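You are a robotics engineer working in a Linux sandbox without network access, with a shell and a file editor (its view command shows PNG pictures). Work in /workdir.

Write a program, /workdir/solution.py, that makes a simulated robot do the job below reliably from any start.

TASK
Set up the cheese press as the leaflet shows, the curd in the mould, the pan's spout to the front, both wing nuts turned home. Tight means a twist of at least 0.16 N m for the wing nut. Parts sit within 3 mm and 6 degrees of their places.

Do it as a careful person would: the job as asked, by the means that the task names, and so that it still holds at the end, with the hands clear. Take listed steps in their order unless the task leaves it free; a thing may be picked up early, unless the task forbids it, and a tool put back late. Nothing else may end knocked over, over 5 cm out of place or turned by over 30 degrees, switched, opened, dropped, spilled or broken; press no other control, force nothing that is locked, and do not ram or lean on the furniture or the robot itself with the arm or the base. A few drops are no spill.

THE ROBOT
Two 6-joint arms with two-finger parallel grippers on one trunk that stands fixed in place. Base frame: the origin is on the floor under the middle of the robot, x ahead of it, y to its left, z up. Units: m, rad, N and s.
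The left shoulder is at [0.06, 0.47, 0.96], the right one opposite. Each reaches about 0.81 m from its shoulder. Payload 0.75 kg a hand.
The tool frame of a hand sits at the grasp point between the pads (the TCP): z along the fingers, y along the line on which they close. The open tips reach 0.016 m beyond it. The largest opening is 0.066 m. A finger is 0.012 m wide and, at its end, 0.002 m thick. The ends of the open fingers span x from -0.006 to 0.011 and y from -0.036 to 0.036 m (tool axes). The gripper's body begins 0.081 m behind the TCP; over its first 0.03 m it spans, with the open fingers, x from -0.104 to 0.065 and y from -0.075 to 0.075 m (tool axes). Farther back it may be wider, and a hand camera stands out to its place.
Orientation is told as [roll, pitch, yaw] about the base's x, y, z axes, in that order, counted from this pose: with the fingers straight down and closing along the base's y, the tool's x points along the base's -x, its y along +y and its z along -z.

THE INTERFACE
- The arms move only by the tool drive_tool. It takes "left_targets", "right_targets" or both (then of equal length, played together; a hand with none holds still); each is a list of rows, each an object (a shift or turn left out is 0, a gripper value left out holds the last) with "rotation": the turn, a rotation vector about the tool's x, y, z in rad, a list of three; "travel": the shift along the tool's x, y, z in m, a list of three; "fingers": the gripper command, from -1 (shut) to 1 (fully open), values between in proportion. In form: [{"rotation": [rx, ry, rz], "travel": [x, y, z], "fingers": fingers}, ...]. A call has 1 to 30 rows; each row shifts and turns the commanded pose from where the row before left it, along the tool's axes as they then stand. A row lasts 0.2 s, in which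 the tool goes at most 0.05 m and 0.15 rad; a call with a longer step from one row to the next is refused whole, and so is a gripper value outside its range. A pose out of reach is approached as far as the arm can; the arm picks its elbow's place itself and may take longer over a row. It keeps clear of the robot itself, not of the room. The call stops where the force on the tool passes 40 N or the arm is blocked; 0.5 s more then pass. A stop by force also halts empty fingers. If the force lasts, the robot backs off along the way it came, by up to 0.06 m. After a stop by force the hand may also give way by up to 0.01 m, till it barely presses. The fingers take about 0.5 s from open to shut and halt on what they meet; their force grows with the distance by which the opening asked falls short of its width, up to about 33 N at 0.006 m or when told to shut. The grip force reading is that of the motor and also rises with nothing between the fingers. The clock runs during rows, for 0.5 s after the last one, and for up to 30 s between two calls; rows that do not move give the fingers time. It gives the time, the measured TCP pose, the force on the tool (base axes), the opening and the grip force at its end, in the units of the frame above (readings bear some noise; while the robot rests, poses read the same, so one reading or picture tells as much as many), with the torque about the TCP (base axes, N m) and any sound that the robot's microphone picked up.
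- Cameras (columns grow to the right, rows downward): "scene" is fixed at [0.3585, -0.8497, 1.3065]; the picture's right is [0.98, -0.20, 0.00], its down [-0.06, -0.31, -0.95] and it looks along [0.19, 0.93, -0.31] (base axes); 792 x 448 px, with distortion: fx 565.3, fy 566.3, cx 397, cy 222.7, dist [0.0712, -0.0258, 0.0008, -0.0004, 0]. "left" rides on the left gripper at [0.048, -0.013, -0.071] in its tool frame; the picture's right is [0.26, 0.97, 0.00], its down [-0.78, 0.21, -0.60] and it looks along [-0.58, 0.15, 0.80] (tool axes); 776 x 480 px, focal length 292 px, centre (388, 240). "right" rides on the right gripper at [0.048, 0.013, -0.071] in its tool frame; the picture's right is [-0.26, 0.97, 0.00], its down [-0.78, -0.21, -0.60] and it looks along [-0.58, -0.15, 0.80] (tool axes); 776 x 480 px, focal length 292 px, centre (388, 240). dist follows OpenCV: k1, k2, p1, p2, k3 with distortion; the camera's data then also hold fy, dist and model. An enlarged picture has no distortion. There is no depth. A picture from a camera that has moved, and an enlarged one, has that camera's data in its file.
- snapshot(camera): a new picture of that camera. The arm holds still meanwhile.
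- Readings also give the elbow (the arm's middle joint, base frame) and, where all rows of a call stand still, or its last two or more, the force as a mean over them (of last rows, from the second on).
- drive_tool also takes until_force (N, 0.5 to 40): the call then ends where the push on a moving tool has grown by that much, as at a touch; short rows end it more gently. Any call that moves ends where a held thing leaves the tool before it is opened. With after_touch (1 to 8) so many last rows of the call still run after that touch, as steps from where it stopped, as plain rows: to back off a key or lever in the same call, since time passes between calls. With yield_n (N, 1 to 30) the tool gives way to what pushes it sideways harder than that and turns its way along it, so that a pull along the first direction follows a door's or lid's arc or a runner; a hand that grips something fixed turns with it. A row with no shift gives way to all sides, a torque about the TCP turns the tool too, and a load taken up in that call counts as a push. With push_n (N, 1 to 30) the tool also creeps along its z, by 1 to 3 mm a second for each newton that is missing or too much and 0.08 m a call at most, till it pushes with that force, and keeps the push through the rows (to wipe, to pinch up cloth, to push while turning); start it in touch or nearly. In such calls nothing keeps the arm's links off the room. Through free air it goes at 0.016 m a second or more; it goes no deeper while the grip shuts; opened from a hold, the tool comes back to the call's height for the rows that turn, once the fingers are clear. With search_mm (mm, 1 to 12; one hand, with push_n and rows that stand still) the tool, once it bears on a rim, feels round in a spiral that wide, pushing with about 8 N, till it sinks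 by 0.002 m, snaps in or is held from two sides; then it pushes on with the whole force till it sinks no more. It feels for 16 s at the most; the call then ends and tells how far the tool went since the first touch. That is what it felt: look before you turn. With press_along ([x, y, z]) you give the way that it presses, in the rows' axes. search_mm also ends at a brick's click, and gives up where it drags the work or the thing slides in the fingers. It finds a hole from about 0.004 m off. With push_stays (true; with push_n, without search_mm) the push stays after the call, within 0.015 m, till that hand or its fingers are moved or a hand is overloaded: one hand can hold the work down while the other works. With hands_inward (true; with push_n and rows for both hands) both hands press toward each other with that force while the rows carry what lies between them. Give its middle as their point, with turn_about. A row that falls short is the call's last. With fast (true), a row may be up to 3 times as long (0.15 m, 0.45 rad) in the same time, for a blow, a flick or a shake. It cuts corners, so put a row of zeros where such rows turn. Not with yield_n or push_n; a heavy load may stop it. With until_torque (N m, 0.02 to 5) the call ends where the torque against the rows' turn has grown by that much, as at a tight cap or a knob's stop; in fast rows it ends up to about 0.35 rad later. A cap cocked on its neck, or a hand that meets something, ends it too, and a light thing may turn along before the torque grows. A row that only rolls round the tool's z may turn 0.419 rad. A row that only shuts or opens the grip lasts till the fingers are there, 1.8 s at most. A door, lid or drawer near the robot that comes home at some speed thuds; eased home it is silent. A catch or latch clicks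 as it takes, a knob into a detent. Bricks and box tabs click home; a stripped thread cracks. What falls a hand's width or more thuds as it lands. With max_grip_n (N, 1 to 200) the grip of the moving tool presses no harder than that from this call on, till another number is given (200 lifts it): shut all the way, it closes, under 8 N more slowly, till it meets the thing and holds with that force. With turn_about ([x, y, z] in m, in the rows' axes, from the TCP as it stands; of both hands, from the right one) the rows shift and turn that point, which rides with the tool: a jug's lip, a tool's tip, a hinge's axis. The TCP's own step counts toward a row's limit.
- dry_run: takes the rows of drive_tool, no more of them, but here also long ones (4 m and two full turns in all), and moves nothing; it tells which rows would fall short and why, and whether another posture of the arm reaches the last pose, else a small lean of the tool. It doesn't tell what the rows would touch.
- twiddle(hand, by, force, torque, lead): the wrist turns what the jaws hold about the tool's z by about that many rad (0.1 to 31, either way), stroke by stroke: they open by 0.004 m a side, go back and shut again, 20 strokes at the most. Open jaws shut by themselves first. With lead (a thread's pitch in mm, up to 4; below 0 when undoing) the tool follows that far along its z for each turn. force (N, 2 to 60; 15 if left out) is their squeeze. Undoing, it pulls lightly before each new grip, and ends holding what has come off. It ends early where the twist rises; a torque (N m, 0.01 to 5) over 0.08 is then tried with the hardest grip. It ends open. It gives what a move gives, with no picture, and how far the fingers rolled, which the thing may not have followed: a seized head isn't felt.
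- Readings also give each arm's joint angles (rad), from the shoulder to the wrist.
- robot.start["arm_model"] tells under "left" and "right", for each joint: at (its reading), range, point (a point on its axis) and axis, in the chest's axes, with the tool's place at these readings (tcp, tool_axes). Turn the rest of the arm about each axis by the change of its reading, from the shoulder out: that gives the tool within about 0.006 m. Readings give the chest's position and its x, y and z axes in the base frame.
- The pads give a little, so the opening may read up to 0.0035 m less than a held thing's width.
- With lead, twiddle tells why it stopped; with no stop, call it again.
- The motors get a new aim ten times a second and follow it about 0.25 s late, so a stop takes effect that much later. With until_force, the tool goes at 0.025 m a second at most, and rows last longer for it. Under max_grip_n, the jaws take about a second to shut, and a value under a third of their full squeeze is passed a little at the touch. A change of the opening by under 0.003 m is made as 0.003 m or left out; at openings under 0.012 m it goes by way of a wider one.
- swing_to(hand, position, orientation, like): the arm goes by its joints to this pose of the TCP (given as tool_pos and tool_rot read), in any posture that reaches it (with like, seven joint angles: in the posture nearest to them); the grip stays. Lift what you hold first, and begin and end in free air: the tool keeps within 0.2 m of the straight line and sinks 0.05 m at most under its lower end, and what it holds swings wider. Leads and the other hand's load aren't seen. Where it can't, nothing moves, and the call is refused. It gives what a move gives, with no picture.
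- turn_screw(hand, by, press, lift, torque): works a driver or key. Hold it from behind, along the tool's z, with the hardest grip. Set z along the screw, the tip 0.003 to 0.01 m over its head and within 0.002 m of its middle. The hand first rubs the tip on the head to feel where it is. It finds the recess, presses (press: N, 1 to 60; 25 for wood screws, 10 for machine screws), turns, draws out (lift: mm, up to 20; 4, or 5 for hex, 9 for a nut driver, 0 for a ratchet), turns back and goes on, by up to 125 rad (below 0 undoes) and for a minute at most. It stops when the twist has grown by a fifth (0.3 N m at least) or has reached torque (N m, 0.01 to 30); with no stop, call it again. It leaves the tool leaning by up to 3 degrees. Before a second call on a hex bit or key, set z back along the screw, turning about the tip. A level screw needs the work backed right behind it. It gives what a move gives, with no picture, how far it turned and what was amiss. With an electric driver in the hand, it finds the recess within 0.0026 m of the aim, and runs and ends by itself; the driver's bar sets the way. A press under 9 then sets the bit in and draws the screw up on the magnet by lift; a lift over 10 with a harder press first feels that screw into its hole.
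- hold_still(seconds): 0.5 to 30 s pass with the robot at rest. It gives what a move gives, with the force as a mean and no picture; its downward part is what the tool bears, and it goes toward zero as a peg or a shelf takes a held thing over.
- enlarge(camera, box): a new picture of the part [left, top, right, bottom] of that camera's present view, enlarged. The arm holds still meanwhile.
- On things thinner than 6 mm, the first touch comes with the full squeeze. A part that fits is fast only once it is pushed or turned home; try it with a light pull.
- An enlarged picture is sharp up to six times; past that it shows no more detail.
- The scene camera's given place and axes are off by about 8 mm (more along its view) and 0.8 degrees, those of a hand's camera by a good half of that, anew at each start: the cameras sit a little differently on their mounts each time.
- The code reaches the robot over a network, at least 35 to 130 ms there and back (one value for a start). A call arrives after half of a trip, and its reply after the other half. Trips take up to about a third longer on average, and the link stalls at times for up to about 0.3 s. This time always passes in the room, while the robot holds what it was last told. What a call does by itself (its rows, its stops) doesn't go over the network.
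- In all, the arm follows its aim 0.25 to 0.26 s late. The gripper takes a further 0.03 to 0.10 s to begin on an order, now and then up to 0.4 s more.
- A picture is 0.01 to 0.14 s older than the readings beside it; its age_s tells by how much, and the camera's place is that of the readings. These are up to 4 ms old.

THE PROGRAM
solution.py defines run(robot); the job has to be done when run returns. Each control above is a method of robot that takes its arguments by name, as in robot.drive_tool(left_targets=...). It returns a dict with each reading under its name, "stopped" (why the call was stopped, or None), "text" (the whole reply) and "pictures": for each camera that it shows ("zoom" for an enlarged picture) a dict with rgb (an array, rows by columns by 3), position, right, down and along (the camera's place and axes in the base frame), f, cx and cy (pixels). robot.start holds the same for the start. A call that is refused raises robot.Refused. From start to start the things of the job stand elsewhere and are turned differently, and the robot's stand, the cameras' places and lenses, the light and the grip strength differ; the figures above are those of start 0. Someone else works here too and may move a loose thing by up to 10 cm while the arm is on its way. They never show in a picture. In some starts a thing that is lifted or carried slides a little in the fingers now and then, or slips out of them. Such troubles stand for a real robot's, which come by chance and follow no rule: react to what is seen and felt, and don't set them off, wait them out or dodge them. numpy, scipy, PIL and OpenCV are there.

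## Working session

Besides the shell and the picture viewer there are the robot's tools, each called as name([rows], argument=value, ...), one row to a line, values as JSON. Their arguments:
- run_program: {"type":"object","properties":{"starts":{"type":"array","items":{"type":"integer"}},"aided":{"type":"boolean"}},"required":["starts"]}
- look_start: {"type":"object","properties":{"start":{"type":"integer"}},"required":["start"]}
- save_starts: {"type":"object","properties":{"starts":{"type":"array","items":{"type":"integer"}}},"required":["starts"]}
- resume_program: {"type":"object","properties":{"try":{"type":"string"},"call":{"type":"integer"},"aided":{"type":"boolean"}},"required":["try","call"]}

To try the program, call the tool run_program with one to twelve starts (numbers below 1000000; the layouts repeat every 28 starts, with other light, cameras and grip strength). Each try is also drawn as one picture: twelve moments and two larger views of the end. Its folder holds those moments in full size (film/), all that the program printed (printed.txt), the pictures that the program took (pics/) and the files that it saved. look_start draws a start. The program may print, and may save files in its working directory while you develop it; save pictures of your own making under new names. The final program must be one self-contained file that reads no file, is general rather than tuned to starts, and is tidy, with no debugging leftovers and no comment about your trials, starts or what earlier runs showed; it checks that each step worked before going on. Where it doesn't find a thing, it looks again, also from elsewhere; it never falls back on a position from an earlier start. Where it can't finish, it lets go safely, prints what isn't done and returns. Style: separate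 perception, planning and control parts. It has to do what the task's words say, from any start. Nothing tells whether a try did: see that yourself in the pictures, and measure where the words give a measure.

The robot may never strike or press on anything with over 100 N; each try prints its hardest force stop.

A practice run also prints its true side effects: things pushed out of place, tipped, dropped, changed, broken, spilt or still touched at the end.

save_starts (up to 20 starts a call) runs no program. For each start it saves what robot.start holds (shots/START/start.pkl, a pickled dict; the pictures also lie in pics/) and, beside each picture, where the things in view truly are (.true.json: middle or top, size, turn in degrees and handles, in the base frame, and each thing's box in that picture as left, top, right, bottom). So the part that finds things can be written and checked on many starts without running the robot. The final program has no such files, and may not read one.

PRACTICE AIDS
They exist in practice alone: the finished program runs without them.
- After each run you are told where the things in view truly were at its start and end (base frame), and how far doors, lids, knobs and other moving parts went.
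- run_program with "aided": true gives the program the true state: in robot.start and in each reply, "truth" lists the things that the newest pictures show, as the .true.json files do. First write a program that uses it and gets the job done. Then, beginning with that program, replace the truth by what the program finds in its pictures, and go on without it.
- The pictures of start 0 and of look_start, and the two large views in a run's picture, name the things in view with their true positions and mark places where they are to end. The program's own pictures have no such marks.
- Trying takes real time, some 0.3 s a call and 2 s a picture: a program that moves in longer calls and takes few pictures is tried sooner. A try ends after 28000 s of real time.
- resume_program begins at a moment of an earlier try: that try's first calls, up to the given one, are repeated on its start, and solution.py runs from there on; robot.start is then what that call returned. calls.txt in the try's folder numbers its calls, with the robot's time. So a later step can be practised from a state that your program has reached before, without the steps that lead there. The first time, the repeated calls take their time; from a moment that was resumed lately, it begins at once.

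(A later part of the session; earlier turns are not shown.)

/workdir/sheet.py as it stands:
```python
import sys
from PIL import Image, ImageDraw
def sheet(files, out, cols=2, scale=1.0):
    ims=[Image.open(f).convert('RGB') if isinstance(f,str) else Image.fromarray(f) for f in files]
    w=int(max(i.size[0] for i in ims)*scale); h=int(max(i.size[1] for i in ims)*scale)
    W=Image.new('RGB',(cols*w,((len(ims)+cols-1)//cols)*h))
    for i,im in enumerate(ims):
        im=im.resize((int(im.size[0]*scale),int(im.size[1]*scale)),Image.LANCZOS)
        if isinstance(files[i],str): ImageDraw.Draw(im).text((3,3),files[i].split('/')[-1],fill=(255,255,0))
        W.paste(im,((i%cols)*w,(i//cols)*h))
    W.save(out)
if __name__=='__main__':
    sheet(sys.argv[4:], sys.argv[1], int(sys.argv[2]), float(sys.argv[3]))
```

```bash
cd /workdir && cat src/n_skills.py
```

```text
# ---- Skills -----------------------------------------------------------------------------

class Lost(Trouble):
    """A thing is not where it was thought to be."""

    def __init__(self, thing):
        super().__init__(f"the {thing.kind.name} was lost from sight")
        self.thing = thing


class Worker:
    """Both arms and what they know."""

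    LOOKOUTS = np.array([[0.29, 0.34, 0.75, 0.74, 1.63, 1.43], [0.7, -0.11, 1.35, 0.41, 1.23, 2.07],
                         [-0.31, 0.15, 1.0, 0.23, 1.41, 2.77], [-0.34, -0.53, 1.69, 0.67, 1.55, 1.22],
                         [0.75, -0.15, 1.2, 0, 1.95, 0], [1.14, -0.03, 1.29, -0.7, 1.4, -2.69],
                         [0.77, 0.13, 1.08, -0.45, 1.31, -2.56], [0.22, 0.3, 0.82, -0.93, 1.91, -2.85]])

    def __init__(self, robot):
        self.arms = [Arm(robot, "right"), Arm(robot, "left")]
        self.world, self.lost = None, []

    # Getting about

    def room(self, arm=None):
        """What is in the way of an arm: all but its own load, and a hand that offers it something."""
        hands = [(hand_shape(other.opening), other.tool) for other in self.arms if other is not arm and other.load]
        return Room(self.world, self.arms, [arm.load.thing] if arm and arm.load else [], hands)

    def go(self, arm, goal):
        if np.isnan(goal).any():
            raise Trouble(f"the {arm.side} arm does not reach there")
        if abs(arm.q - goal).max() > 0.03:
            arm.go(plan_path(self.room(arm), arm, goal))

    def travel(self, arm, goal, opening=None):
        """Clears the other arm away and goes to a posture, with the fingers as narrow as may be."""
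        for other in self.arms:
            if other is not arm and not other.load:
                self.go(other, PARKED * other.mirror)
        if opening and opening < arm.opening - 3 * MM:
            if self.room(arm).crowding(arm, arm.q, travel_probe(opening)) > 1:
                self.go(arm, PARKED * arm.mirror)
            arm.open(opening)
        self.go(arm, goal)
        if opening and opening > arm.opening + 3 * MM:
            arm.open(opening)

    def look_at(self, points, direction, distance):
        arm, posture = plan_view(self.room(), self.arms, points, unit(direction), distance)
        self.travel(arm, posture, FULL_OPENING)
        return arm.close_up(points)

    # Finding things

    def look_round(self):
        """Pictures of the whole workplace from high above it."""
        shots = []
        for arm in self.arms:
            for posture in self.LOOKOUTS * arm.mirror:
                if self.world:
                    self.travel(arm, posture, FULL_OPENING)
                else:
                    arm.go([posture])
                shots.append(arm.snapshot())
            arm.go([PARKED * arm.mirror])
        return shots

    def look_over(self, point):
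        """Pictures of the surroundings of a point from three sides."""
        ring = [*point[:2], self.world.height + 0.04] + 0.1 * turn(Z, circle(8))[:, :3, 0]
        return [self.look_at(ring, np.array(direction), 0.24) for direction in ([-0.6, 0, 1], [0, -0.5, 1], [0, 0.5, 1])]

    def find(self, kind, survey, near=None):
        """Adds one more thing of a kind to the world; a doubtful find gets a close look."""
        for thing, support in search(self.world, survey, kind, near):
            if support < SURE and self.world.backdrop is not None:
                shots = [self.look_at(thing.corners, np.array([-0.4, side, 1]), 0.14) for side in (-0.4, 0.4)]
                thing.pose, support = fit_pose(shots, *thing.body, doubt(5, 2, 5, 10), narrowing(8), others=self.world.bodies())
            if support > SEEN + 0.05:
                thing.pose = levelled(thing.pose) if kind in (BASE, BOARD) else thing.pose
                self.world.things.append(thing)
                return thing
        return None

    def get_to_know(self):
        """Calibrates the arms and finds all things."""
        for arm in self.arms:
            arm.swing(np.r_[arm.q[0], arm.q[1] - 0.3, arm.q[2:4], 1.9, arm.q[5]])
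        shots = self.look_round()
        for arm in self.arms:
            calibrate_camera(arm, [shot for shot in shots if shot.arm is arm])
        for shot in shots:
            shot.calibrate()
        height, _ = calibrate_joints(self.arms, shots)
        self.world, survey = World(height), Survey(shots, height)
        for kind in (BOARD, BOARD, BASE):
            if not self.find(kind, survey):
                raise Trouble(f"no {kind.name} to be seen")
        self.world.chart_fixtures(survey)
        self.world.chart_counter(survey)
        for kind in (GRID, FOLLOWER, PAN, CURD, BAR, MOULD, NUT, NUT, PUSHER, WASHER, WASHER, SPRING, SPRING):
            if not self.find(kind, survey) and not self.find(kind, Survey(self.look_round(), height)):
                raise Trouble(f"no {kind.name} to be seen")
        self.world.chart_counter(survey)

    def find_again(self, thing):
        """Looks for a thing near its last place, then everywhere."""
        world = self.world
        for near in (thing.centre, None):
            survey = Survey(self.look_round() if near is None else self.look_over(near), world.height)
            sought = world.press if thing.kind is BASE else [thing]
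            known, world.things = world.things, [other for other in world.things if other not in sought]
            try:
                found = self.find(thing.kind, survey, near)
            finally:
                world.things = known
            if found and thing.kind is BASE:
                world.move_press(found.pose @ turn(Z, math.pi * (found.pose[:3, 0] @ thing.pose[:3, 0] < 0)))
            elif found:
                thing.pose = found.pose
            if found:
                return
        raise Trouble(f"the {thing.kind.name} is nowhere to be seen")

    def find_front(self):
        """Turns the base's frame so that its lettered side is toward -y."""
        base, scores = self.world.base, {}
        for side in sorted((-1, 1), key=lambda side: side * base.pose[0, 1]):
            face = carry(base.pose, [(x, side * 0.081, 0.014) for x in np.linspace(-0.1, 0.1, 9)])
            shot = self.look_at(np.r_[face, face + 0.03 * Z], side * base.pose[:3, 1] + 0.8 * Z, 0.2)
            if not measure_press(self.world, [shot], doubt(4, 1, 0, 2), 8):
                raise Lost(base)
            scores[side] = lettering(shot, base, side)
            if not 2.5 < scores[side] < 8:
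                break
        side = max(scores, key=scores.get)
        if (side > 0) == (scores[side] > 2.5):
            base.pose = base.pose @ turn(Z, math.pi)

    # Taking and putting down

    def grasp(self, thing, visit):
        """Grips a thing, unless it lies so differently that the plan has to be made anew."""
        arm, grip, planned = visit.arm, visit.grip, thing.corners
        squared = HOME if visit.spot.giver else invert(thing.pose) @ visit.spot.pose

        def tool(back=0.0):
            return thing.pose @ squared @ grip.tool @ shift(-back * Z)

        self.travel(arm, arm.posture(tool(APPROACH)), grip.opening)
        if not measure_thing(self.world, [arm.close_up(thing.corners, 1.6)], thing, doubt(4, 1.5, 4, 8), 10):
            raise Lost(thing)
        if norm(thing.corners - planned, axis=1).max() > 0.012:
            return False
        arm.glide(tool(0.018))
        if not measure_thing(self.world, [arm.close_up(thing.corners)], thing, doubt(1, 0.7, 2, 3), 3):
            raise Lost(thing)
        arm.settle(tool(), 1.2 * MM)
        arm.shut(CURD_GRIP if thing.kind is CURD else 200)
        if not arm.grips(grip.width):
            self.let_go(arm, grip.opening)
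            raise Lost(thing)
        held = invert(arm.tool) @ thing.pose @ squared
        arm.load = Load(thing, shift(-carry(held, place_of(grip.tool))[1] * Y) @ held, grip.width)
        return True

    def take(self, thing, visit):
        arm = visit.arm
        if self.grasp(thing, visit):
            for giver in self.arms:
                if giver.load and giver is not arm:
                    self.let_go(giver, giver.load.width + FINGER_PLAY)
                    self.go(giver, PARKED * giver.mirror)
            arm.glide(shift(visit.spot.rise * Z) @ arm.tool)
            self.check_load(arm)

    def check_load(self, arm, also=()):
        """Measures how the held thing sits in the fingers, in a picture that also shows some other points.

        The squeezed curd is out of shape, so it is only felt.
        """
        load, shape = arm.load, arm.load.thing.kind.shape
        shot = arm.close_up(np.array([*carry(arm.tool @ load.pose, shape.corners), *also]))
        seen = arm.grips(load.width) and (load.thing.kind is CURD or measure_load(shot, load))
        load.thing.pose = arm.tool @ load.pose
        if not seen:
            raise Lost(load.thing)
        shot.blockers.append(load.thing.body)
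        return shot

    def let_go(self, arm, opening):
        arm.open(opening)
        arm.glide(arm.tool @ shift(-APPROACH * Z))

    def put_down(self, visit):
        arm, load = visit.arm, visit.arm.load
        thing, pose = load.thing, visit.spot.pose @ visit.grip.tool @ load.pose
        self.travel(arm, arm.posture(shift(visit.spot.rise * Z) @ pose @ invert(load.pose)))
        if thing not in self.lost:
            self.check_load(arm)
        arm.settle(shift(6 * MM * Z) @ pose @ invert(load.pose), 1.5 * MM)
        arm.glide(shift(-0.5 * MM * Z) @ pose @ invert(load.pose), 0.03)
        thing.pose = pose
        self.let_go(arm, visit.grip.opening)
        if not measure_thing(self.world, [arm.close_up(thing.corners, 1.6)], thing, doubt(3, 1, 4, 6), 8):
            raise Lost(thing)

    def hand_over(self, giving, taking):
        giver = giving.arm
        self.travel(giver, giver.posture(giving.spot.pose @ giving.grip.tool))
        self.check_load(giver)
        self.take(giver.load.thing, taking)

    def bring(self, thing, goals, rise=0.03):
        """Takes a thing, by way of other places if need be; returns the visit that puts it at a goal."""
        for _ in range(12):
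            visits = plan_transfer(self.world, self.arms, thing, goals, rise)
            if not visits[0].arm.load:
                self.take(thing, visits[0])
            elif visits[0].spot.final:
                return visits[0]
            elif visits[0].spot.giver:
                self.hand_over(*visits[:2])
            else:
                self.put_down(visits[0])
                rise = 0.03
        raise Trouble(f"the {thing.kind.name} could not be taken")

    def set_aside(self, thing, keep_out=()):
        spots = stagings(self.world, thing, keep_out)
        self.put_down(self.bring(thing, [Spot(spot.pose, cost=spot.cost, final=True) for spot in spots[:300]]))

    # Moving the base

    def drag(self, pull):
        arm, world = pull.arm, self.world
        self.travel(arm, arm.posture(world.base.pose @ pull.grip @ shift(-APPROACH * Z)), ROD_OPENING)
        if not measure_press(world, [arm.snapshot()], doubt(4, 1, 0, 2), 8):
            raise Lost(world.base)
        arm.settle(world.base.pose @ pull.grip, 1.5 * MM)
        arm.shut()
        start = arm.tool
        arm.glide(shift(pull.travel + DRAG_LAG * unit(pull.travel)) @ start, 0.04)
        arm.relax()
        world.move_press(dragged(world.base.pose, pull.rod, (place_of(arm.tool) - place_of(start))[None] * [1, 1, 0])[0, -1])
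        self.let_go(arm, ROD_OPENING)
        if not measure_press(world, [arm.snapshot()], doubt(4, 1, 0, 5), 14):
            raise Lost(world.base)

    def place_base(self):
        """Clears the way and slides the base to where the arms can work on it."""
        world = self.world
        for _ in range(3):
            goal = plan_workplace(world, self.arms)
            if misplacement(world.base.pose, goal) < 0.012:
                return
            way = swept_by_base(world.base.pose, goal)
            for thing in world.things:
                if thing.kind not in (BASE, BOARD) and min(Placed(*body).distance(thing.corners).min() for body in way) < 0:
                    self.set_aside(thing, way)
            for _ in range(12):
                if misplacement(world.base.pose, goal) < 0.012:
                    return
                pull = plan_pull(world, self.arms, goal)
                if not pull:
                    break
                self.drag(pull)

    # Seating a part

    def sight_seat(self, step, shots):
        """Measures the press from all pictures that show it, then the guide's place across the last view."""
        world, marks = self.world, step.landmarks(self.world)
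        shots = [shot for shot in shots if shot.shows(marks).mean() > 0.3]
        if shots and not measure_press(world, shots, doubt(1.5, 0.7, 0, 0.8), 6 if len(shots) < 3 else 3):
            raise Lost(world.base)
        if shots and step.guide is not BASE:
            measure_thing(world, shots[-2:], world.part(step.guide), doubt(0.7, 0.5, 0, 0), 2)
        elif shots and step.x:
            along = marks[0] - shots[-1].eye
            measure_press(world, shots[-1:], np.array([0, 1, 0.7, 0, 0, 0]) * MM, 2,
                          shift(marks[0]) @ turn(Z, math.atan2(along[1], along[0])))

    def insert(self, step, visit):
        """Lines the held part up with its guide, lowers it and lets it go."""
        arm, world = visit.arm, self.world
        load, shape = arm.load, step.kind.shape
        spot = invert(step.place(world)) @ visit.spot.pose @ visit.grip.tool @ load.pose
        release = place_of(invert(step.place(world)) @ visit.spot.pose)[2]
        entry = (step.entry - step.height) * MM

        def wanted(height):
            return step.place(world) @ shift((height - release) * Z) @ spot

        def tool_at(height):
            return wanted(height) @ invert(load.pose)

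        def off_by(height):
            return load.thing.corners - carry(wanted(height), shape.corners)

        def line_up(aside):
            for _ in range(3):
                arm.settle(shift(aside) @ tool_at(entry + 4 * MM))
                self.sight_seat(step, [*shots, self.check_load(arm, step.landmarks(world))])
                if norm((off_by(entry) - aside).mean(0)[:2]) < 0.9 * MM:
                    break

        def sinks(height, aside, speed):
            arm.glide(shift(aside) @ tool_at(height if height > MM else -0.5 * MM), speed)
            self.check_load(arm)
            proud = off_by(height)[:, 2]
            return (proud.max() if step.kind is BAR else proud.mean()) < 5 * MM

        shots = []
        for posture in plan_sightings(self.room(arm), arm, tool_at(entry + 0.016), step.landmarks(world)):
            self.travel(arm, posture)
            shots.append(self.check_load(arm, step.landmarks(world)))
            self.sight_seat(step, shots)
        if norm(carry(visit.grip.tool @ load.pose, shape.centre) - shape.centre) > 5 * MM:
            raise Trouble(f"the {step.kind.name} has slid in the fingers")
        self.travel(arm, arm.posture(tool_at(entry + 0.016)))
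        trial = entry - 10 * MM if entry - release > 16 * MM else release
        for attempt, bearing in enumerate(CHANCE.uniform(0, 2 * math.pi) + 2 * math.pi / 3 * np.arange(5)):
            aside = 1.5 * MM * turn(Z, bearing)[:3, 0] * (attempt > 1)
            line_up(aside)
            if sinks(trial, aside, 0.02) and (trial == release or sinks(release, 0 * aside, 0.04)):
                break
            arm.glide(tool_at(entry + 8 * MM), 0.04)
        else:
            arm.glide(tool_at(entry + 0.016))
            raise Trouble(f"the {step.kind.name} does not go in")
        load.thing.pose = wanted(0)
        self.let_go(arm, visit.grip.opening)
        self.check_seat(step, load.thing, arm)

    def check_seat(self, step, thing, arm):
        seat, way = thing.pose, (step.entry - step.height) * MM
        shot = arm.close_up(np.r_[thing.corners, thing.corners + min(way, 0.025) * Z], 1.3)
        if not measure_on_guide(self.world, shot, thing, way):
            raise Lost(thing)
        off = difference(seat, thing.pose)
        if norm(off[:2]) > (8 if thing.kind is CURD else 4) * MM or abs(off[2]) > 4.5 * MM or norm(off[3:5]) > 5 * DEG:
            raise Trouble(f"the {step.kind.name} does not sit right")
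        thing.pose = seat @ nudge(off * [1, 1, 0, 0, 0, 1])
        self.world.seated[step] = thing

    def look_into_press(self, *parts):
        """Measures the press and some of its parts from above."""
        world = self.world
        top = parts[0].corners * [1, 1, 0] + max(other.corners[:, 2].max() for other in world.press[1:]) * Z
        shot = self.look_at(np.r_[top, carry(world.base.pose, PLINTH.corners * [0.7, 0.7, 0] + 0.028 * Z)], Z, 0.24)
        if not measure_press(world, [shot], doubt(2, 0.7, 0, 1), 6):
            raise Lost(world.base)
        for part in parts:
            measure_thing(world, [shot], part, doubt(2.5, 0, 0, 0), 7, FAINT)
        return shot

    def slide(self, part, move, overshoot=0 * Z):
        """Grips a seated part and moves it on its seat."""
        visit = plan_transfer(self.world, self.arms, part, [Spot(move @ part.pose, 0, final=True)], 0)[0]
        arm, before = visit.arm, part.pose
        if self.grasp(part, visit):
            goal = move @ before @ invert(visit.spot.pose) @ arm.tool
            arm.glide(shift(overshoot) @ goal, 0.02)
            arm.settle(goal)
            self.let_go(arm, visit.grip.opening)
            part.pose = move @ before

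    def align(self, step):
        """Sees to it that a seated part is in the middle of the press, with its spout or tab as on the leaflet."""
        world, part = self.world, self.world.seated[step]
        for _ in range(4):
            shot = self.look_into_press(part, *world.press[3:4])
            if part.kind.period:
                measure_heading([shot], part, world.bodies([part]), 27 * DEG)
            seat = world.base.pose @ step.seat
            off = difference(seat, part.pose) * [1, 1, 0, 0, 0, part.kind.period > 0]
            if norm(off[:2]) < 2 * MM and abs(off[5]) < 3.5 * DEG:
                return
            self.slide(part, seat @ invert(seat @ nudge(off)))
        del world.seated[step]
        raise Trouble(f"the {step.kind.name} does not sit right")

    def centre_curd(self):
        """Pushes the curd to the middle with the mould, which has a little play."""
        world = self.world
        curd, mould = world.part(CURD), world.part(MOULD)
        for _ in range(3):
            self.look_into_press(mould, curd)
            places = np.array([place_of(part.pose) for part in (world.base, mould, curd)]) * [1, 1, 0]
            if cdist(places, places).max() < 2.4 * MM:
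                return
            off = places[2] - places[:2]
            self.slide(mould, shift(places[0] - places[1]), -6 * MM * unit(off.sum(0)) * (norm(off, axis=1).max() > 1.5 * MM))
            curd.pose = shift(-0.6 * off[0]) @ curd.pose

    def fit(self, step):
        world, seat = self.world, step.place(self.world)
        if step not in world.seated:
            thing = min((thing for thing in world.all(step.kind) if thing not in world.press),
                        key=lambda thing: norm(thing.centre - place_of(seat)) - any(
                            arm.load and arm.load.thing is thing for arm in self.arms))
            above = place_of(seat)[2] + (step.entry + 16 - step.height) * MM - thing.corners[:, 2].min()
            on_guide = norm((thing.centre - carry(seat, step.kind.shape.centre))[:2]) < 0.02
            self.insert(step, self.bring(thing, step.goals(seat), max(0.03, above * on_guide)))
        if step.kind in (PAN, GRID, PUSHER):
            self.align(step)
        elif step.kind is CURD:
            self.centre_curd()

    # Turning a nut

    def reach_nut(self, nut):
        """Puts an open hand round a nut; returns the arm, its lean and the bearing at which its strokes end."""
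        arm, lean, last = plan_strokes(Room(self.world, self.arms, [nut]), self.arms, nut.pose)

        def tool():
            return stroke_tools(place_of(nut.pose) + WING_HEIGHT * Z, last + 45 * DEG, lean)

        self.travel(arm, arm.posture(tool() @ shift(-APPROACH * Z)), STROKE_OPENING)
        if not measure_press(self.world, [arm.snapshot()], doubt(3, 1, 0, 2), 8):
            raise Lost(self.world.base)
        arm.glide(tool())
        self.watch_nut(arm, nut)
        return arm, lean, last

    def watch_nut(self, arm, nut):
        """Measures a nut on its rod; returns how far it lags behind the turns that it was given."""
        expected = heading(nut.pose)
        if not measure_nut(self.world, arm.close_up(nut.corners, 2), nut):
            raise Lost(self.world.base)
        return wrap(heading(nut.pose) - expected, math.pi)

    def face_nut(self, arm, nut, lean, last):
        """Swings the open hand round a nut to where the next stroke begins."""
        point, first, _ = nut_grip(nut.pose, last)
        now = first + wrap(heading(arm.tool, 1) - math.pi / 2 - first)
        arm.follow([arm.posture(stroke_tools(point, np.linspace(now, first, 12)[1:], lean))], 0.2, rest=1)

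    def stroke(self, arm, nut, lean, last, squeeze, most=math.pi, **options):
        """Grips a nut by its hub or by its wing tips, turns it clockwise and lets it go."""
        point, first, width = nut_grip(nut.pose, last)
        sweep = min(first - last, most)
        arm.settle(stroke_tools(point, first, lean), 1.2 * MM)
        arm.shut(squeeze)
        if not arm.grips(width):
            arm.open(STROKE_OPENING)
            raise Trouble("the nut was not gripped")
        arm.follow([arm.posture(stroke_tools(point, np.linspace(first, first - sweep, 12)[1:], lean))], 0.1, rest=2, **options)
        nut.pose = nut.pose @ turn(Z, -sweep) @ shift(-PITCH * sweep / (2 * math.pi) * Z)
        arm.open(STROKE_OPENING)

    # Mishaps

    def recover(self):
        """Gets the hands free and finds what was lost."""
        for arm in self.arms:
            if arm.load and not arm.grips(arm.load.width):
                self.lost += [arm.load.thing] * (arm.load.thing not in self.lost)
                arm.open(arm.load.width + FINGER_PLAY)
            elif arm.load and self.lost:
                self.set_aside(arm.load.thing)
        while self.lost:
            self.find_again(self.lost[-1])
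            self.lost.pop()

    def persist(self, task, *arguments):
        """Does a task; after a mishap it sorts things out and tries again, as long as there is hope."""
        patience = 12
        while True:
            try:
                self.recover()
                return task(*arguments)
            except Trouble as trouble:
                if isinstance(trouble, Lost) and trouble.thing not in self.lost:
                    self.lost.append(trouble.thing)
                patience -= 2 if isinstance(trouble, (Lost, Stopped)) else 3
                if patience <= 0:
                    raise
```

```bash
cd /workdir && for s in 0 3 6 9 10 12 15 21; do echo "== $s: $(ls runs/025_start$s | grep state_ | sed 's/state_//;s/.pkl//' | sort -n | tr '\n' ' ')"; grep checkpoint runs/025_start$s/log.txt | awk '{print $1,$2,$5,$7}' | tr '\n' ';'; echo; tail -3 runs/025_start$s/log.txt; done; cat exp/f2.py; cat t47.py; cat lg.py; cat src/tap.txt; nproc; free -g
```

```text
== 0: 4 5 25 54 81 107 151 179 218 288 316 361 381 402 423 
#4 t7 4 ;#6 t10 5 ;#26 t46 25 step0:pan;#55 t99 54 step1:grid;#82 t143 81 step2:mould;#108 t181 107 step3:curd;#152 t250 151 step4:follower;#180 t287 179 step5:pusher;#219 t333 218 step6:bar;#289 t437 288 step7:spring;#317 t477 316 step8:spring;#362 t534 361 step9:washer;#382 t575 381 step9:washer;#403 t613 402 step9:washer;#424 t658 423 step9:washer;#424 t658 423 step9:washer;
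<run_path>.Trouble: no way to bring the washer to its place

#424 t658 r1126  end
== 3: 4 5 37 66 110 133 179 205 252 284 319 322 335 338 
#4 t6 4 ;#6 t10 5 ;#38 t74 37 step0:pan;#67 t122 66 step1:grid;#111 t196 110 step2:mould;#134 t231 133 step3:curd;#180 t308 179 step4:follower;#206 t349 205 step5:pusher;#253 t424 252 step6:bar;#285 t467 284 step7:spring;#320 t530 319 step7:spring;#323 t538 322 step7:spring;#336 t562 335 step7:spring;#339 t570 338 step7:spring;
<run_path>.Lost: the spring was lost from sight

#343 t574 r915  end
== 6: 4 5 74 104 123 159 177 196 236 259 323 351 380 435 
#4 t8 4 ;#6 t12 5 ;#75 t129 74 step0:pan;#105 t166 104 step1:grid;#124 t190 123 step1:grid;#160 t238 159 step1:grid;#178 t263 177 step1:grid;#197 t289 196 step1:grid;#237 t348 236 step2:mould;#260 t380 259 step3:curd;#324 t484 323 step4:follower;#352 t530 351 step5:pusher;#381 t568 380 step6:bar;#436 t651 435 step7:spring;
<run_path>.Trouble: no way to bring the spring to its place

#513 t756 r1311  end
== 9: 4 5 45 72 97 117 159 184 217 
#4 t8 4 ;#6 t12 5 ;#46 t87 45 step0:pan;#73 t121 72 step1:grid;#98 t158 97 step2:mould;#118 t181 117 step3:curd;#160 t246 159 step4:follower;#185 t287 184 step5:pusher;#218 t325 217 step6:bar;
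<run_path>.Trouble: no way to bring the bar to its place

#375 t508 r961  end
== 10: 4 5 53 83 128 156 238 318 365 445 449 461 
#4 t7 4 ;#6 t10 5 ;#54 t93 53 step0:pan;#84 t148 83 step1:grid;#129 t213 128 step2:mould;#157 t252 156 step3:curd;#238 t377 238 step4:follower;#319 t476 318 step5:pusher;#366 t553 365 step6:bar;#446 t664 445 step7:spring;#450 t676 449 step7:spring;#462 t698 461 step7:spring;
<run_path>.Trouble: the spring is nowhere to be seen

#654 t1091 r1773  end
== 12: 4 5 126 145 193 221 243 272 301 332 358 
#4 t6 4 ;#6 t10 5 ;#127 t211 126 step0:pan;#146 t241 145 step0:pan;#194 t308 193 step1:grid;#222 t365 221 step2:mould;#244 t398 243 step3:curd;#273 t443 272 step4:follower;#302 t484 301 step5:pusher;#333 t525 332 step6:bar;#359 t558 358 step7:spring;
<run_path>.Trouble: the spring does not go in

#550 t761 r1329  end
== 15: 4 6 82 128 176 204 274 297 345 369 410 
#4 t8 4 ;#7 t12 6 ;#83 t147 82 step0:pan;#129 t222 128 step1:grid;#177 t303 176 step2:mould;#205 t341 204 step3:curd;#274 t461 274 step4:follower;#298 t497 297 step5:pusher;#346 t586 345 step6:bar;#370 t632 369 step6:bar;#411 t694 410 step6:bar;
<run_path>.Trouble: the bar does not go in

#583 t879 r1489  end
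== 21: 4 5 43 75 104 126 182 236 261 290 320 367 
#4 t7 4 ;#6 t11 5 ;#44 t70 43 step0:pan;#76 t116 75 step1:grid;#105 t164 104 step2:mould;#127 t198 126 step3:curd;#182 t288 182 step3:curd;#236 t379 236 step3:curd;#262 t426 261 step4:follower;#291 t470 290 step5:pusher;#321 t509 320 step6:bar;#368 t581 367 step7:spring;
<run_path>.Trouble: no way to bring the spring to its place

#424 t647 r1206  end
def tnut(nut):
    t = min(truth(NUT), key=lambda t: norm(np.array(t['centre']) - nut.centre), default=None); b = truth(BASE)
    return t and 'true z %.1f yaw %.0f' % ((t['foot_top_z'][0] - (b[0]['foot_top_z'][0] if b else D.worker.world.height)) * 1e3, t['yaw'])
def run_down(w, step):
    nut = w.world.seated[step]; checkpoint('run_down')
    arm, lean, last = w.reach_nut(nut)
    for i in range(45):
        w.face_nut(arm, nut, lean, last); lag = w.watch_nut(arm, nut)
        h = difference(w.world.base.pose, nut.pose)[2] * 1e3
        L('nut h %.1f yaw %.0f lag %.0f' % (h, heading(nut.pose) / DEG, lag / DEG), tnut(nut))
        if h < 217.6 or (lag > 20 * DEG and h < 219): break
        w.stroke(arm, nut, lean, last, 8)
    arm.glide(arm.tool @ shift(-APPROACH * Z))
def main(w):
    if not w.world.seated:
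        w.persist(w.find_front)
        w.persist(w.place_base)
    for step in STEPS:
        if step not in w.world.seated: w.persist(w.fit, step)
    for step in STEPS[-2:]: w.persist(run_down, w, step)
    checkpoint('end')
import os; os.environ['OMP_NUM_THREADS']='1'; os.environ['OPENBLAS_NUM_THREADS']='1'
from dev import *
def scores(shots,thing,others,reach,n=240):
    feature = Shape(*thing.kind.shape.solids[1:]); out=[]
    for pose in thing.pose @ turn(Z, circle(n)):
        tr=trace_body(shots,feature,pose,pose,reach*MM,[(thing.kind.shape,pose),*others],2*MM)
        out.append(matched_edges(tr,np.zeros(6),1.2)[1].sum()/(tr.weight.sum()+10) if tr else 0)
    out=np.array(out); return (2*out+np.roll(out,1)+np.roll(out,-1))/4
def report(tag,shots,thing,others,true):
    o=tag
    for reach in (2,4):
        t=time.time(); sc=scores(shots,thing,others,reach); d=abs(wrap(heading(thing.pose)+circle(len(sc))-true*DEG))/DEG
        o+=' | r%d true %.2f false %.2f med %.2f err %.0f %.1fs'%(reach,sc[d<5].max(),sc[d>16].max(),np.median(sc),d[sc.argmax()],time.time()-t)
    print(o,flush=True)
if __name__=='__main__':
    R=Replay('025_start12',146); W=R.world; pan=W.all(PAN)[0]
    sh=[R.shot(e['n']) for e in R.log if 138<=e['n']<=146 and e['name']=='enlarge']; t=next(t for t in sh[-1].truth if t['name']=='drip pan')
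    pan.pose=shift([.594,.371,.927])@turn(Z,1.); pan.pose,s=fit_pose(sh,PAN.shape,pan.pose,doubt(2,1,1,0),narrowing(4)); print(s)
    report('again',sh,pan,W.bodies([pan,*W.all(BOARD)]),t['yaw'])
    for s in (0,3,6,9,10,12,15,21):
        run='025_start%d'%s; L=open(f'runs/{run}/log.txt').read().splitlines()
        for k,name in ((PAN,'drip pan'),(GRID,'draining grid')):
            i=next(i for i,l in enumerate(L) if 'align' in l and k.name in l); c=int(L[i+1][1:].split()[0]); R=Replay(run,c); W=R.world; sh=R.shot(c); th=W.all(k)[0]
            step=next(st for st in STEPS if st.kind is k); th.pose=step.place(W); W.seated[step]=th; measure_press(W,[sh],doubt(2,.7,0,1),6); measure_thing(W,[sh],th,doubt(2.5,0,0,0),7)
            report('align %d %s'%(s,k.name),[sh],th,W.bodies([th]),next(t for t in sh.truth if t['name']==name)['yaw'])
    for s in range(0,28,2):
        arms,shots,h=load_survey(survey_run(s)); W=load_world(s)
        for k,name in ((PAN,'drip pan'),):
            th=W.all(k)[0]; t=[t for t in all_truth(s) if t['name']==name]
            if t: report('survey %d %s'%(s,k.name),best_views(shots,th.centre,5),th,W.bodies([th,*W.all(BOARD)]),t[0]['yaw'])
"""lg.py RUN [from [to]] [-a]: compact log"""
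import sys,re
a=[x for x in sys.argv[1:] if x[0]!='-']; ALL='-a' in sys.argv; BRIEF='-b' in sys.argv
lo=int(a[1]) if len(a)>1 else 0; hi=int(a[2]) if len(a)>2 else 1e9
prev=None
for l in open('/workdir/runs/%s/log.txt'%a[0]):
    m=re.match(r'#(\d+) t(\d+) r(\d+) +(.*)',l)
    if not m: continue
    n,t,r,x=int(m[1]),m[2],m[3],m[4]
    if not lo<=n<=hi: continue
    x=re.sub(r'\[ +','[',re.sub(r' +',' ',x)); x=re.sub(r'(\d)\.([ \]])',r'\1\2',x)
    f=re.match(r'fit(\d+) (\w*) (\w+) v(\d+) sup (\S+) d \[(.*?)\] \[(.*?)\]',x)
    if f:
        d=[float(v) for v in f[6].split()]; ro=[float(v) for v in f[7].split()]
        if BRIEF or not (ALL or float(f[5])<.4 or max(map(abs,d))>2.2 or max(map(abs,ro))>3): continue
        x='f%s %s %s %s %s | %s'%(f[1],f[2][:1],f[3],f[5][1:],' '.join('%.1f'%v for v in d),' '.join('%.0f'%v for v in ro))
        print(' ',x); continue
    if x.startswith(('settle','plan_transfer','shut','plan_pull')) and not ALL: continue
    if x.startswith('checkpoint'): continue
    if x.startswith('!!'):
        if x[-30:]==prev: continue
        prev=x[-30:]
    else: prev=None
    if BRIEF and x.startswith(('take','insert','drag','put_down','lettering')): continue
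    print('#%d t%s r%s'%(n,t,r),x[:130])


# ---- development only ----
import pickle as _pk, time as _tm, traceback as _tb
class Tap:
    def __init__(s, robot):
        s._r = robot; s.start = robot.start; s.Refused = robot.Refused; s.log = []; s.last = robot.start; s.truth = {}; s._see(robot.start)
    def _see(s, r):
        if r.get("truth"): s.truth_now = r["truth"]
    def __getattr__(s, name):
        f = getattr(s._r, name)
        def g(**kw):
            t = _tm.time(); r = f(**kw); s._see(r)
            e = {k: v for k, v in r.items() if k != "pictures"}
            e["pictures"] = {c: {k: v for k, v in p.items() if k != "rgb"} for c, p in r.get("pictures", {}).items()}
            e.update(n=len(s.log) + 1, name=name, kw=kw, real=_tm.time() - t, wall=t); s.log.append(e)
            if "time_s" in r: s.last = r
            return r
        return g
    def save(s): _pk.dump(s.log, open("log.pkl", "wb"))
np.set_printoptions(precision=2, suppress=True, linewidth=200)
2
               total        used        free      shared  buff/cache   available
Mem:               3           0           3           0           0           3
Swap:              0           0           0
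```

```bash
cd /workdir && cat dev.py; cat t27.py; cat fs.py cl.py tr.py
```

```text
import json, glob, pickle, os, sys, time
from PIL import Image
for _f in sorted(glob.glob('/workdir/src/[a-z]_*.py')): exec(compile(open(_f).read(), _f, 'exec'))
np.set_printoptions(precision=2,suppress=True,linewidth=200)
from sheet import sheet
def picture(f):
    c=json.load(open(f.replace('.png','.json')))
    c={k:(np.array(v) if isinstance(v,list) else v) for k,v in c.items()}
    c['rgb']=np.array(Image.open(f).convert('RGB')); return c
def rawpose(c):
    T=shift(c['position']); u,s,vt=np.linalg.svd(np.stack([c['right'],c['down'],c['along']],1)); T[:3,:3]=u@vt; return T
def draw(view,bodies,scale=1,crop=None,step=None,col=(255,0,255),others=()):
    im=cv2.resize(view.rgb,None,fx=scale,fy=scale,interpolation=cv2.INTER_CUBIC)
    for i,(s,T) in enumerate(bodies):
        P,_=visible_edges(view,s,T,[b for j,b in enumerate(bodies) if j!=i]+list(others),step or s.radius/30)
        for u in (view.project(P)[0]+.5)*scale-.5: cv2.circle(im,(int(u[0]*16),int(u[1]*16)),12,col,-1,cv2.LINE_AA,4)
    if crop is not None:
        x0,y0,x1,y1=(np.array(crop)*scale).astype(int); im=im[max(0,y0):y1,max(0,x0):x1]
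    return im
def measure(make,par,views,poses,spread,reaches=(2,1,.6,.4,.4,.4),fixed=(),sig=3.0,tool_fit=True):
    """fit shape parameters (mm) and one pose per view"""
    par=dict(par); names=[k for k in par if k not in fixed]; poses=[p.copy() for p in poses]; p0=dict(par); tot=np.zeros((len(views),6))
    for reach in reaches:
        rows=[];nv=len(views)
        for i,v in enumerate(views):
            s=(make(i,**par)); T=poses[i]; eye=carry(invert(T),v.eye); step=s.radius/50
            P,D=s.edges(eye,step); Pw=carry(T,P); m=v.shows(Pw,[(s,T)]); piv=shift(carry(T,s.centre))
            tr=trace_edges(v,Pw[m],D[m]@T[:3,:3].T,piv,reach*MM)
            G=np.zeros((m.sum(),len(names)+6*nv)); G[:,len(names)+6*i:len(names)+6*i+6]=tr.gain
            for j,k in enumerate(names):
                for e in (1e-3,-1e-3,1e-4):
                    P2=make(i,**{**par,k:par[k]+e}).edges(eye,step)[0]
                    if P2.shape==P.shape and abs(P2-P).max()<1e-4: G[:,j]=(((P2-P)[m]@T[:3,:3].T)*tr.gain[:,:3]).sum(1)/e; break
                else: print('no jac',k)
            tr.gain=G; rows.append(vars(tr).values())
        tr=EdgeTrace(*joined(rows)); sp=np.r_[[sig]*len(names),np.tile(spread,nv)]; st=np.zeros(len(sp))
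        cur=np.r_[[par[k]-p0[k] for k in names],tot.ravel()]
        for tol in (3,2.5,2,1.5,1.2):
            o,t=matched_edges(tr,st,tol); W=tr.gain.T*t*.3
            H=W@tr.gain+np.diag(sp**-2.); st=np.linalg.solve(H,W@o-cur/sp**2)
        for j,k in enumerate(names): par[k]+=st[j]
        for i in range(nv):
            piv=shift(carry(poses[i],make(i,**par).centre)); d=st[len(names)+6*i:][:6]; tot[i]+=d; poses[i]=piv@nudge(d)@invert(piv)@poses[i]
    sd=np.sqrt(np.diag(np.linalg.inv(H)))
    print(' '.join(f'{k}={par[k]:.2f}({sd[j]:.2f})' for j,k in enumerate(names)),'support %.2f'%t.mean())
    return par,poses
class FakeRobot:
    def __init__(s,start): s.start=pickle.load(open(f'/workdir/shots/{start%28}/start.pkl','rb'))
def truth_of(start): return json.load(open(f'/workdir/shots/{start%28}/pics/000_scene.true.json'))['things']
def load_survey(run,n=16,cal=True):
    start=int(run.split('start')[-1]); rb=FakeRobot(start); arms={s:Arm(rb,s) for s in ('right','left')}
    fs=[f for f in sorted(glob.glob(f'/workdir/runs/{run}/pics/*.png')) if not f.split('/')[-1].startswith('000') and f[:-4].endswith(('left','right'))][:n]
    shots=[Shot(picture(f),arms[f[:-4].split('_')[-1]]) for f in fs]
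    cf=f'/workdir/runs/{run}/cal.pkl'; h=None
    if cal:
        if not os.path.exists(cf):
            for a in arms.values(): calibrate_camera(a,[s for s in shots if s.arm is a])
            for s in shots: s.calibrate()
            h=calibrate_joints(list(arms.values()),shots)[0]
            pickle.dump((h,{k:(a.offsets,a.mount) for k,a in arms.items()}),open(cf,'wb'))
        h,c=pickle.load(open(cf,'rb'))
        for k,a in arms.items(): a.offsets,a.mount=c[k]
        for s in shots: s.calibrate()
    return arms,shots,h
def true_pose(t,height=None):
    """pose with origin at the foot, for upright things"""
    return shift([*t['centre'][:2],t['foot_top_z'][0]])@turn(Z,t['yaw']*DEG)
def measure_shared(make,par,groups,spread,reaches=(2,1,.6,.4,.4,.4),fixed=(),sig=3.0,jit=(3e-4,3e-4,3e-4,1e-3,1e-3,1e-3)):
    """groups: [(views,pose)]; one pose for each group"""
    par=dict(par); names=[k for k in par if k not in fixed]; poses=[g[1].copy() for g in groups]; p0=dict(par); nv=len(groups); tot=np.zeros((nv,6))
    for reach in reaches:
        rows=[]; s=make(**par); step=s.radius/40
        for i,(views,_) in enumerate(groups):
          for v in views:
            T=poses[i]; eye=carry(invert(T),v.eye)
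            P,D=s.edges(eye,step); Pw=carry(T,P); m=v.shows(Pw,[(s,T)]); piv=shift(carry(T,s.centre))
            if m.sum()<10: continue
            tr=trace_edges(v,Pw[m],D[m]@T[:3,:3].T,piv,reach*MM)
            G=np.zeros((m.sum(),len(names)+6*nv)); G[:,len(names)+6*i:len(names)+6*i+6]=tr.gain
            for j,k in enumerate(names):
                for e in (1e-3,-1e-3,1e-4):
                    P2=make(**{**par,k:par[k]+e}).edges(eye,step)[0]
                    if P2.shape==P.shape and abs(P2-P).max()<1e-4: G[:,j]=(((P2-P)[m]@T[:3,:3].T)*tr.gain[:,:3]).sum(1)/e; break
            tr.gain=G; rows.append(vars(tr).values())
        tr=EdgeTrace(*joined(rows)); sp=np.r_[[sig]*len(names),np.tile(spread,nv)]; st=np.zeros(len(sp))
        cur=np.r_[[par[k]-p0[k] for k in names],tot.ravel()]
        for tol in (3,2.5,2,1.5,1.2):
            o,t=matched_edges(tr,st,tol); W=tr.gain.T*t*.3
            H=W@tr.gain+np.diag(sp**-2.); st=np.linalg.solve(H,W@o-cur/sp**2)
        for j,k in enumerate(names): par[k]+=st[j]
        for i in range(nv):
            piv=shift(carry(poses[i],s.centre)); d=st[len(names)+6*i:][:6]; tot[i]+=d; poses[i]=piv@nudge(d)@invert(piv)@poses[i]
    sd=np.sqrt(np.diag(np.linalg.inv(H)))
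    print(' '.join(f'{k}={par[k]:.2f}({sd[j]:.2f})' for j,k in enumerate(names)),'support %.2f'%t.mean())
    return par,poses
KIND={'press base':'base','drip pan':'pan','draining grid':'grid','cheese mould':'mould','wrapped curd':'curd','follower disc':'follower','pusher block':'pusher','pressure bar':'bar','press spring':'spring','spring washer':'washer','wing nut':'nut','press parts board':'board','dairy board':'board'}
def survey_run(s): return ('010' if s<6 else '013' if s<17 else '019')+'_start%d'%s
def all_truth(s):
    T={}
    for c in ('scene','left','right'):
        f=f'/workdir/shots/{s%28}/pics/000_{c}.true.json'
        if os.path.exists(f):
            for t in json.load(open(f))['things']:
                if t['name'] in KIND: T[(t['name'],tuple(t['centre']))]=t
    return list(T.values())
KINDS={k.name:k for k in (BASE,PAN,GRID,MOULD,CURD,FOLLOWER,PUSHER,BAR,SPRING,WASHER,NUT,BOARD)}
SHAPES={n:k.shape for n,k in KINDS.items()}

def load_world(s):
    h,things,fx,bd,fr,sd=pickle.load(open('/workdir/old/w%d.pkl'%s,'rb')); W=World(h); W.things=[Thing(KINDS[n],T) for n,T in things]
    W.fixtures=[(RESTS,fx),(STAKES,fx)]; W.backdrop=bd; W.front=fr; W.side=sd; W.chart=Chart(*WORKPLACE,Survey.CELL); return W
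class Replay:
    """state of a run at a call: arms at the logged readings, world of the last checkpoint"""
    def __init__(s,run,call):
        s.run=run; s.log=pickle.load(open(f"/workdir/runs/{run}/log.pkl","rb")); start=int(run.split('start')[-1])
        n=max(k for k in (int(f.split('_')[-1][:-4]) for f in glob.glob(f'/workdir/runs/{run}/state_*.pkl')) if k<=call)
        d=pickle.load(open(f'/workdir/runs/{run}/state_{n}.pkl','rb')); rb=FakeRobot(start); s.arms=[Arm(rb,k) for k in ('right','left')]
        for a,(o,m) in zip(s.arms,d['cal']): a.offsets,a.mount=o,m
        W=s.world=World(d['h']); W.things=[Thing(KINDS[n],T) for n,T in d['things']]; W.fixtures=[(RESTS,d['fx']),(STAKES,d['fx'])]; W.front,W.side=d['front'],d['side']
        W.chart=Chart(*WORKPLACE,Survey.CELL); sh=W.chart.spots.shape[:2]; f=np.unpackbits(d['bd'])[:sh[0]*sh[1]].reshape(sh)
        W.backdrop=(distance_transform_edt(1-f)-distance_transform_edt(f))*W.chart.cell; W.seated={STEPS[i]:W.things[j] for i,j in d['seated']}
        first=int(open(f'/workdir/runs/{run}/log.txt').readline()[1:].split()[0]); s.first=first-2 if first>8 else 0
        s.at(call)
    def at(s,call):
        for e in s.log:
            if e['n']+s.first<=call and 'left_tool_pos' in e:
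                for a in s.arms: a.note(e)
    def shot(s,call):
        s.at(call); calls=[e for e in s.log if e['name'] in ('enlarge','snapshot')]
        fs=sorted((f for f in glob.glob(f'/workdir/runs/{s.run}/pics/*.png') if not f.split('/')[-1].startswith('000')),key=lambda f:int(f.split('/')[-1].split('_')[0]))[-len(calls):]
        i=next(i for i,e in enumerate(calls) if e['n']+s.first==call); e=calls[i]
        sh=Shot(picture(fs[i]),s.arms[e['kw']['camera']=='left']); sh.truth=e.get('truth'); sh.file=fs[i]; return sh
import os; os.environ['OMP_NUM_THREADS']='1'; os.environ['OPENBLAS_NUM_THREADS']='1'
exec(open('dev.py').read()); cv2.setNumThreads(1)
PARK=np.array([-0.2,-0.8,1.85,0,1.8,0])
def desc(v):
    T=v.spot.pose@v.grip.tool
    return '%s l%d%s c%.1f'%(v.arm.side[0],math.copysign(180-slant(T)/DEG,-T[2,0]),'' if v.spot.final or v is V[0] else '@(%d,%d)'%tuple(place_of(v.spot.pose)[:2]*100),v.cost)+(' AIR' if v.spot.giver else '')+(' d%d'%(v.spot.cost*15) if v.spot.final and v.spot.cost else '')
for s in map(int,sys.argv[1:]):
    W=load_world(s); rb=FakeRobot(s); arms=[Arm(rb,k) for k in ('right','left')]; t0=time.time()
    for a in arms: a.reading=PARK*a.mirror
    base=W.all(BASE)[0]
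    tb=[t for t in all_truth(s) if t['name']=='press base'][0]; base.pose=shift(place_of(base.pose))@turn(Z,heading(base.pose)+(0 if abs(wrap(heading(base.pose)-tb['yaw']*DEG))<1.5 else math.pi))
    goal,c=plan_workplace(W,arms),0
    print('==',s,'base',place_of(base.pose)[:2],int(heading(base.pose)/DEG),'->',place_of(goal)[:2],int(heading(goal)/DEG),'cost %.1f'%c,'front %.2f'%W.front,'%.0fs'%(time.time()-t0),flush=True)
    sweep=swept_by_base(base.pose,goal)
    try:
      if misplacement(base.pose,goal)>.01:
        for t in W.things:
            if t.kind not in (BASE,BOARD) and min(Placed(*b).distance(t.corners).min() for b in sweep)<0:
                t0=time.time(); G=stagings(W,t,sweep)
                for g in G: g.final=True
                V=plan_transfer(W,arms,t,G); t.pose=V[-1].spot.pose; print('  clear',t.kind.name,[desc(v) for v in V],'%.0fs'%(time.time()-t0))
        t0=time.time(); o=[]
        for i in range(10):
            if misplacement(base.pose,goal)<.01: break
            r=plan_pull(W,arms,goal)
            if not r: break
            base.pose=dragged(base.pose,r.rod,r.travel[None])[0,-1]; o.append('%s%d'%(r.arm.side[0],norm(r.travel)*1e3))
        print('  drags',o,'left %.0f'%(misplacement(base.pose,goal)*1e3),'%.0fs'%(time.time()-t0))
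    except Trouble as e: print('  TROUBLE',e)
    done=[]
    for step in STEPS:
        t0=time.time(); t=[t for t in W.all(step.kind) if t not in done][0]; seat=base.pose@step.seat
        try:
            V=plan_transfer(W,arms,t,step.goals(seat)); t1=time.time(); n=[]
            for i,v in enumerate(V):
                a=v.arm; T=v.spot.pose@v.grip.tool
                for o in arms:
                    if o is not a and abs(o.q-PARK*o.mirror).max()>.03: plan_path(Room(W,arms),o,PARK*o.mirror); o.reading=PARK*o.mirror
                if i%2==0:
                    if v.grip.opening<a.opening-.003 and Room(W,arms).crowding(a,a.q,travel_probe(v.grip.opening))>1: plan_path(Room(W,arms),a,PARK*a.mirror); a.reading=PARK*a.mirror
                    a.opening=v.grip.opening; P=plan_path(Room(W,arms),a,a.posture(T@shift(-APPROACH*Z)))
                    a.reading=a.posture(shift(v.spot.rise*Z)@T)
                else:
                    a.opening=v.grip.width; a.load=Load(t,invert(v.grip.tool),v.grip.width); goal=shift(v.spot.rise*Z)@T
                    try:
                        if v.spot.final:
                            for q in plan_sightings(Room(W,arms,[t]),a,goal,step.landmarks(W)): plan_path(Room(W,arms,[t]),a,q); a.reading=q
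                        P=plan_path(Room(W,arms,[t]),a,a.posture(goal))
                    finally: a.load=None
                    a.opening=v.grip.opening; a.reading=a.posture(T@shift(-APPROACH*Z)); t.pose=v.spot.pose
                n.append(len(P))
            print('  ',step.kind.name,[desc(v) for v in V],n,'%.0f+%.0fs'%(t1-t0,time.time()-t1),flush=True)
        except Trouble as e:
          if os.environ.get("DBG"): pickle.dump((a.q,a.opening,T,a.side,[(x.kind.name,x.pose) for x in W.things]),open("dbg.pkl","wb")); R=Room(W,arms); p=travel_probe(a.opening); print(R.crowding(a,np.array([a.q,a.posture(T@shift(-APPROACH*Z))]),p),a.q,a.posture(T@shift(-APPROACH*Z)),place_of(a.tool),place_of(T)); break
          print("   TROUBLE",step.kind.name,e,locals().get('i'),[desc(v) for v in V],'%.0fs'%(time.time()-t0),flush=True)
        t.pose=seat; done.append(t); W.seated[step]=t
    for t in done[-2:]:
        try:
            a,l,b=plan_strokes(Room(W,arms,[t]),arms,t.pose); print('   strokes',a.side,l/DEG,b/DEG,'%.1f'%stroke_strains(a,t.pose,Room(W,arms,[t])).min())
        except Trouble as e: print('   TROUBLE',e)
"""fs.py after pattern k RUN...: sheet of the k-th fits matching pattern after a marker -> /tmp/a.jpg"""
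import sys,re
from sheet import sheet
after,pat,ks=sys.argv[1:4]; fs=[]
for run in sys.argv[4:]:
    T=open(f'/workdir/runs/{run}/log.txt').read(); T=re.sub(' +',' ',T); T=T[T.index(after):]
    N=[int(m[1]) for m in re.finditer(r'fit(\d+) (.*)',T) if re.search(pat,m[2])]
    fs+=[f'/workdir/runs/{run}/fit%03d.jpg'%N[int(k)] for k in ks.split(',') if int(k)<len(N)]
sheet(fs,'/tmp/a.jpg',3,0.6)
"""cl.py RUN a b: calls"""
import sys,pickle,numpy as np
np.set_printoptions(precision=1,suppress=True,linewidth=200)
L=pickle.load(open('/workdir/runs/%s/log.pkl'%sys.argv[1],'rb')); a,b=map(int,sys.argv[2:4])
import re
first=int(re.match(r'#(\d+)',open('/workdir/runs/%s/log.txt'%sys.argv[1]).readline())[1]); first=first-2 if first>8 else 0
for e in L:
    if a<=e['n']+first<=b:
        kw=e['kw']; s='left' if 'left_targets' in kw or kw.get('hand')=='left' or kw.get('camera')=='left' else 'right'
        rows=kw.get(s+'_targets',[])
        print(e['n']+first,e['name'][:5],s[0],len(rows),{k:v for k,v in kw.items() if not k.endswith('targets') and k not in('camera','box','hand','like','position','orientation')},rows[0].get('fingers','') if rows else '',*([ 't%.1f'%e['time_s'],np.array(e[s+'_tool_pos'])*1e3,'w%.1f'%(e[s+'_width']*1e3),'g',e[s+'_finger_force'],'F',e[s+'_force'],'M',e[s+'_moment']] if s+'_width' in e else []),e.get('stopped') or '', e.get('sound') or '')
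"""tr.py RUN a b names...: truth of things relative to the base (mm) at picture calls"""
import sys,pickle,numpy as np,re
np.set_printoptions(precision=1,suppress=True,linewidth=200)
lg=pickle.load(open('/workdir/runs/%s/log.pkl'%sys.argv[1],'rb')); a,b=map(int,sys.argv[2:4]); names=sys.argv[4:]
first=int(re.match(r'#(\d+)',open('/workdir/runs/%s/log.txt'%sys.argv[1]).readline())[1]); first=first-2 if first>8 else 0
base=None; prev=None
for e in lg:
    T=e.get('truth') or []
    base=next((t for t in T if t['name']=='press base'),base)
    if a<=e['n']+first<=b and T and base:
        o=''
        for n in names:
            for t in T:
                if n in t['name'] and 'board' not in t['name']:
                    d=(np.array(t['centre'][:2])-base['centre'][:2])*1e3
                    if np.linalg.norm(d)<150: o+=' %s(%.0f %.0f z%.0f t%d y%.0f)'%(n,*d,(t['foot_top_z'][0]-base['foot_top_z'][0])*1e3,t.get('tilt',0),(t['yaw']-base['yaw']+180)%360-180)
        if o and o!=prev: print(e['n']+first,'base(%.0f %.0f)'%tuple(np.array(base['centre'][:2])*1e3),o)
        prev=o or prev
```

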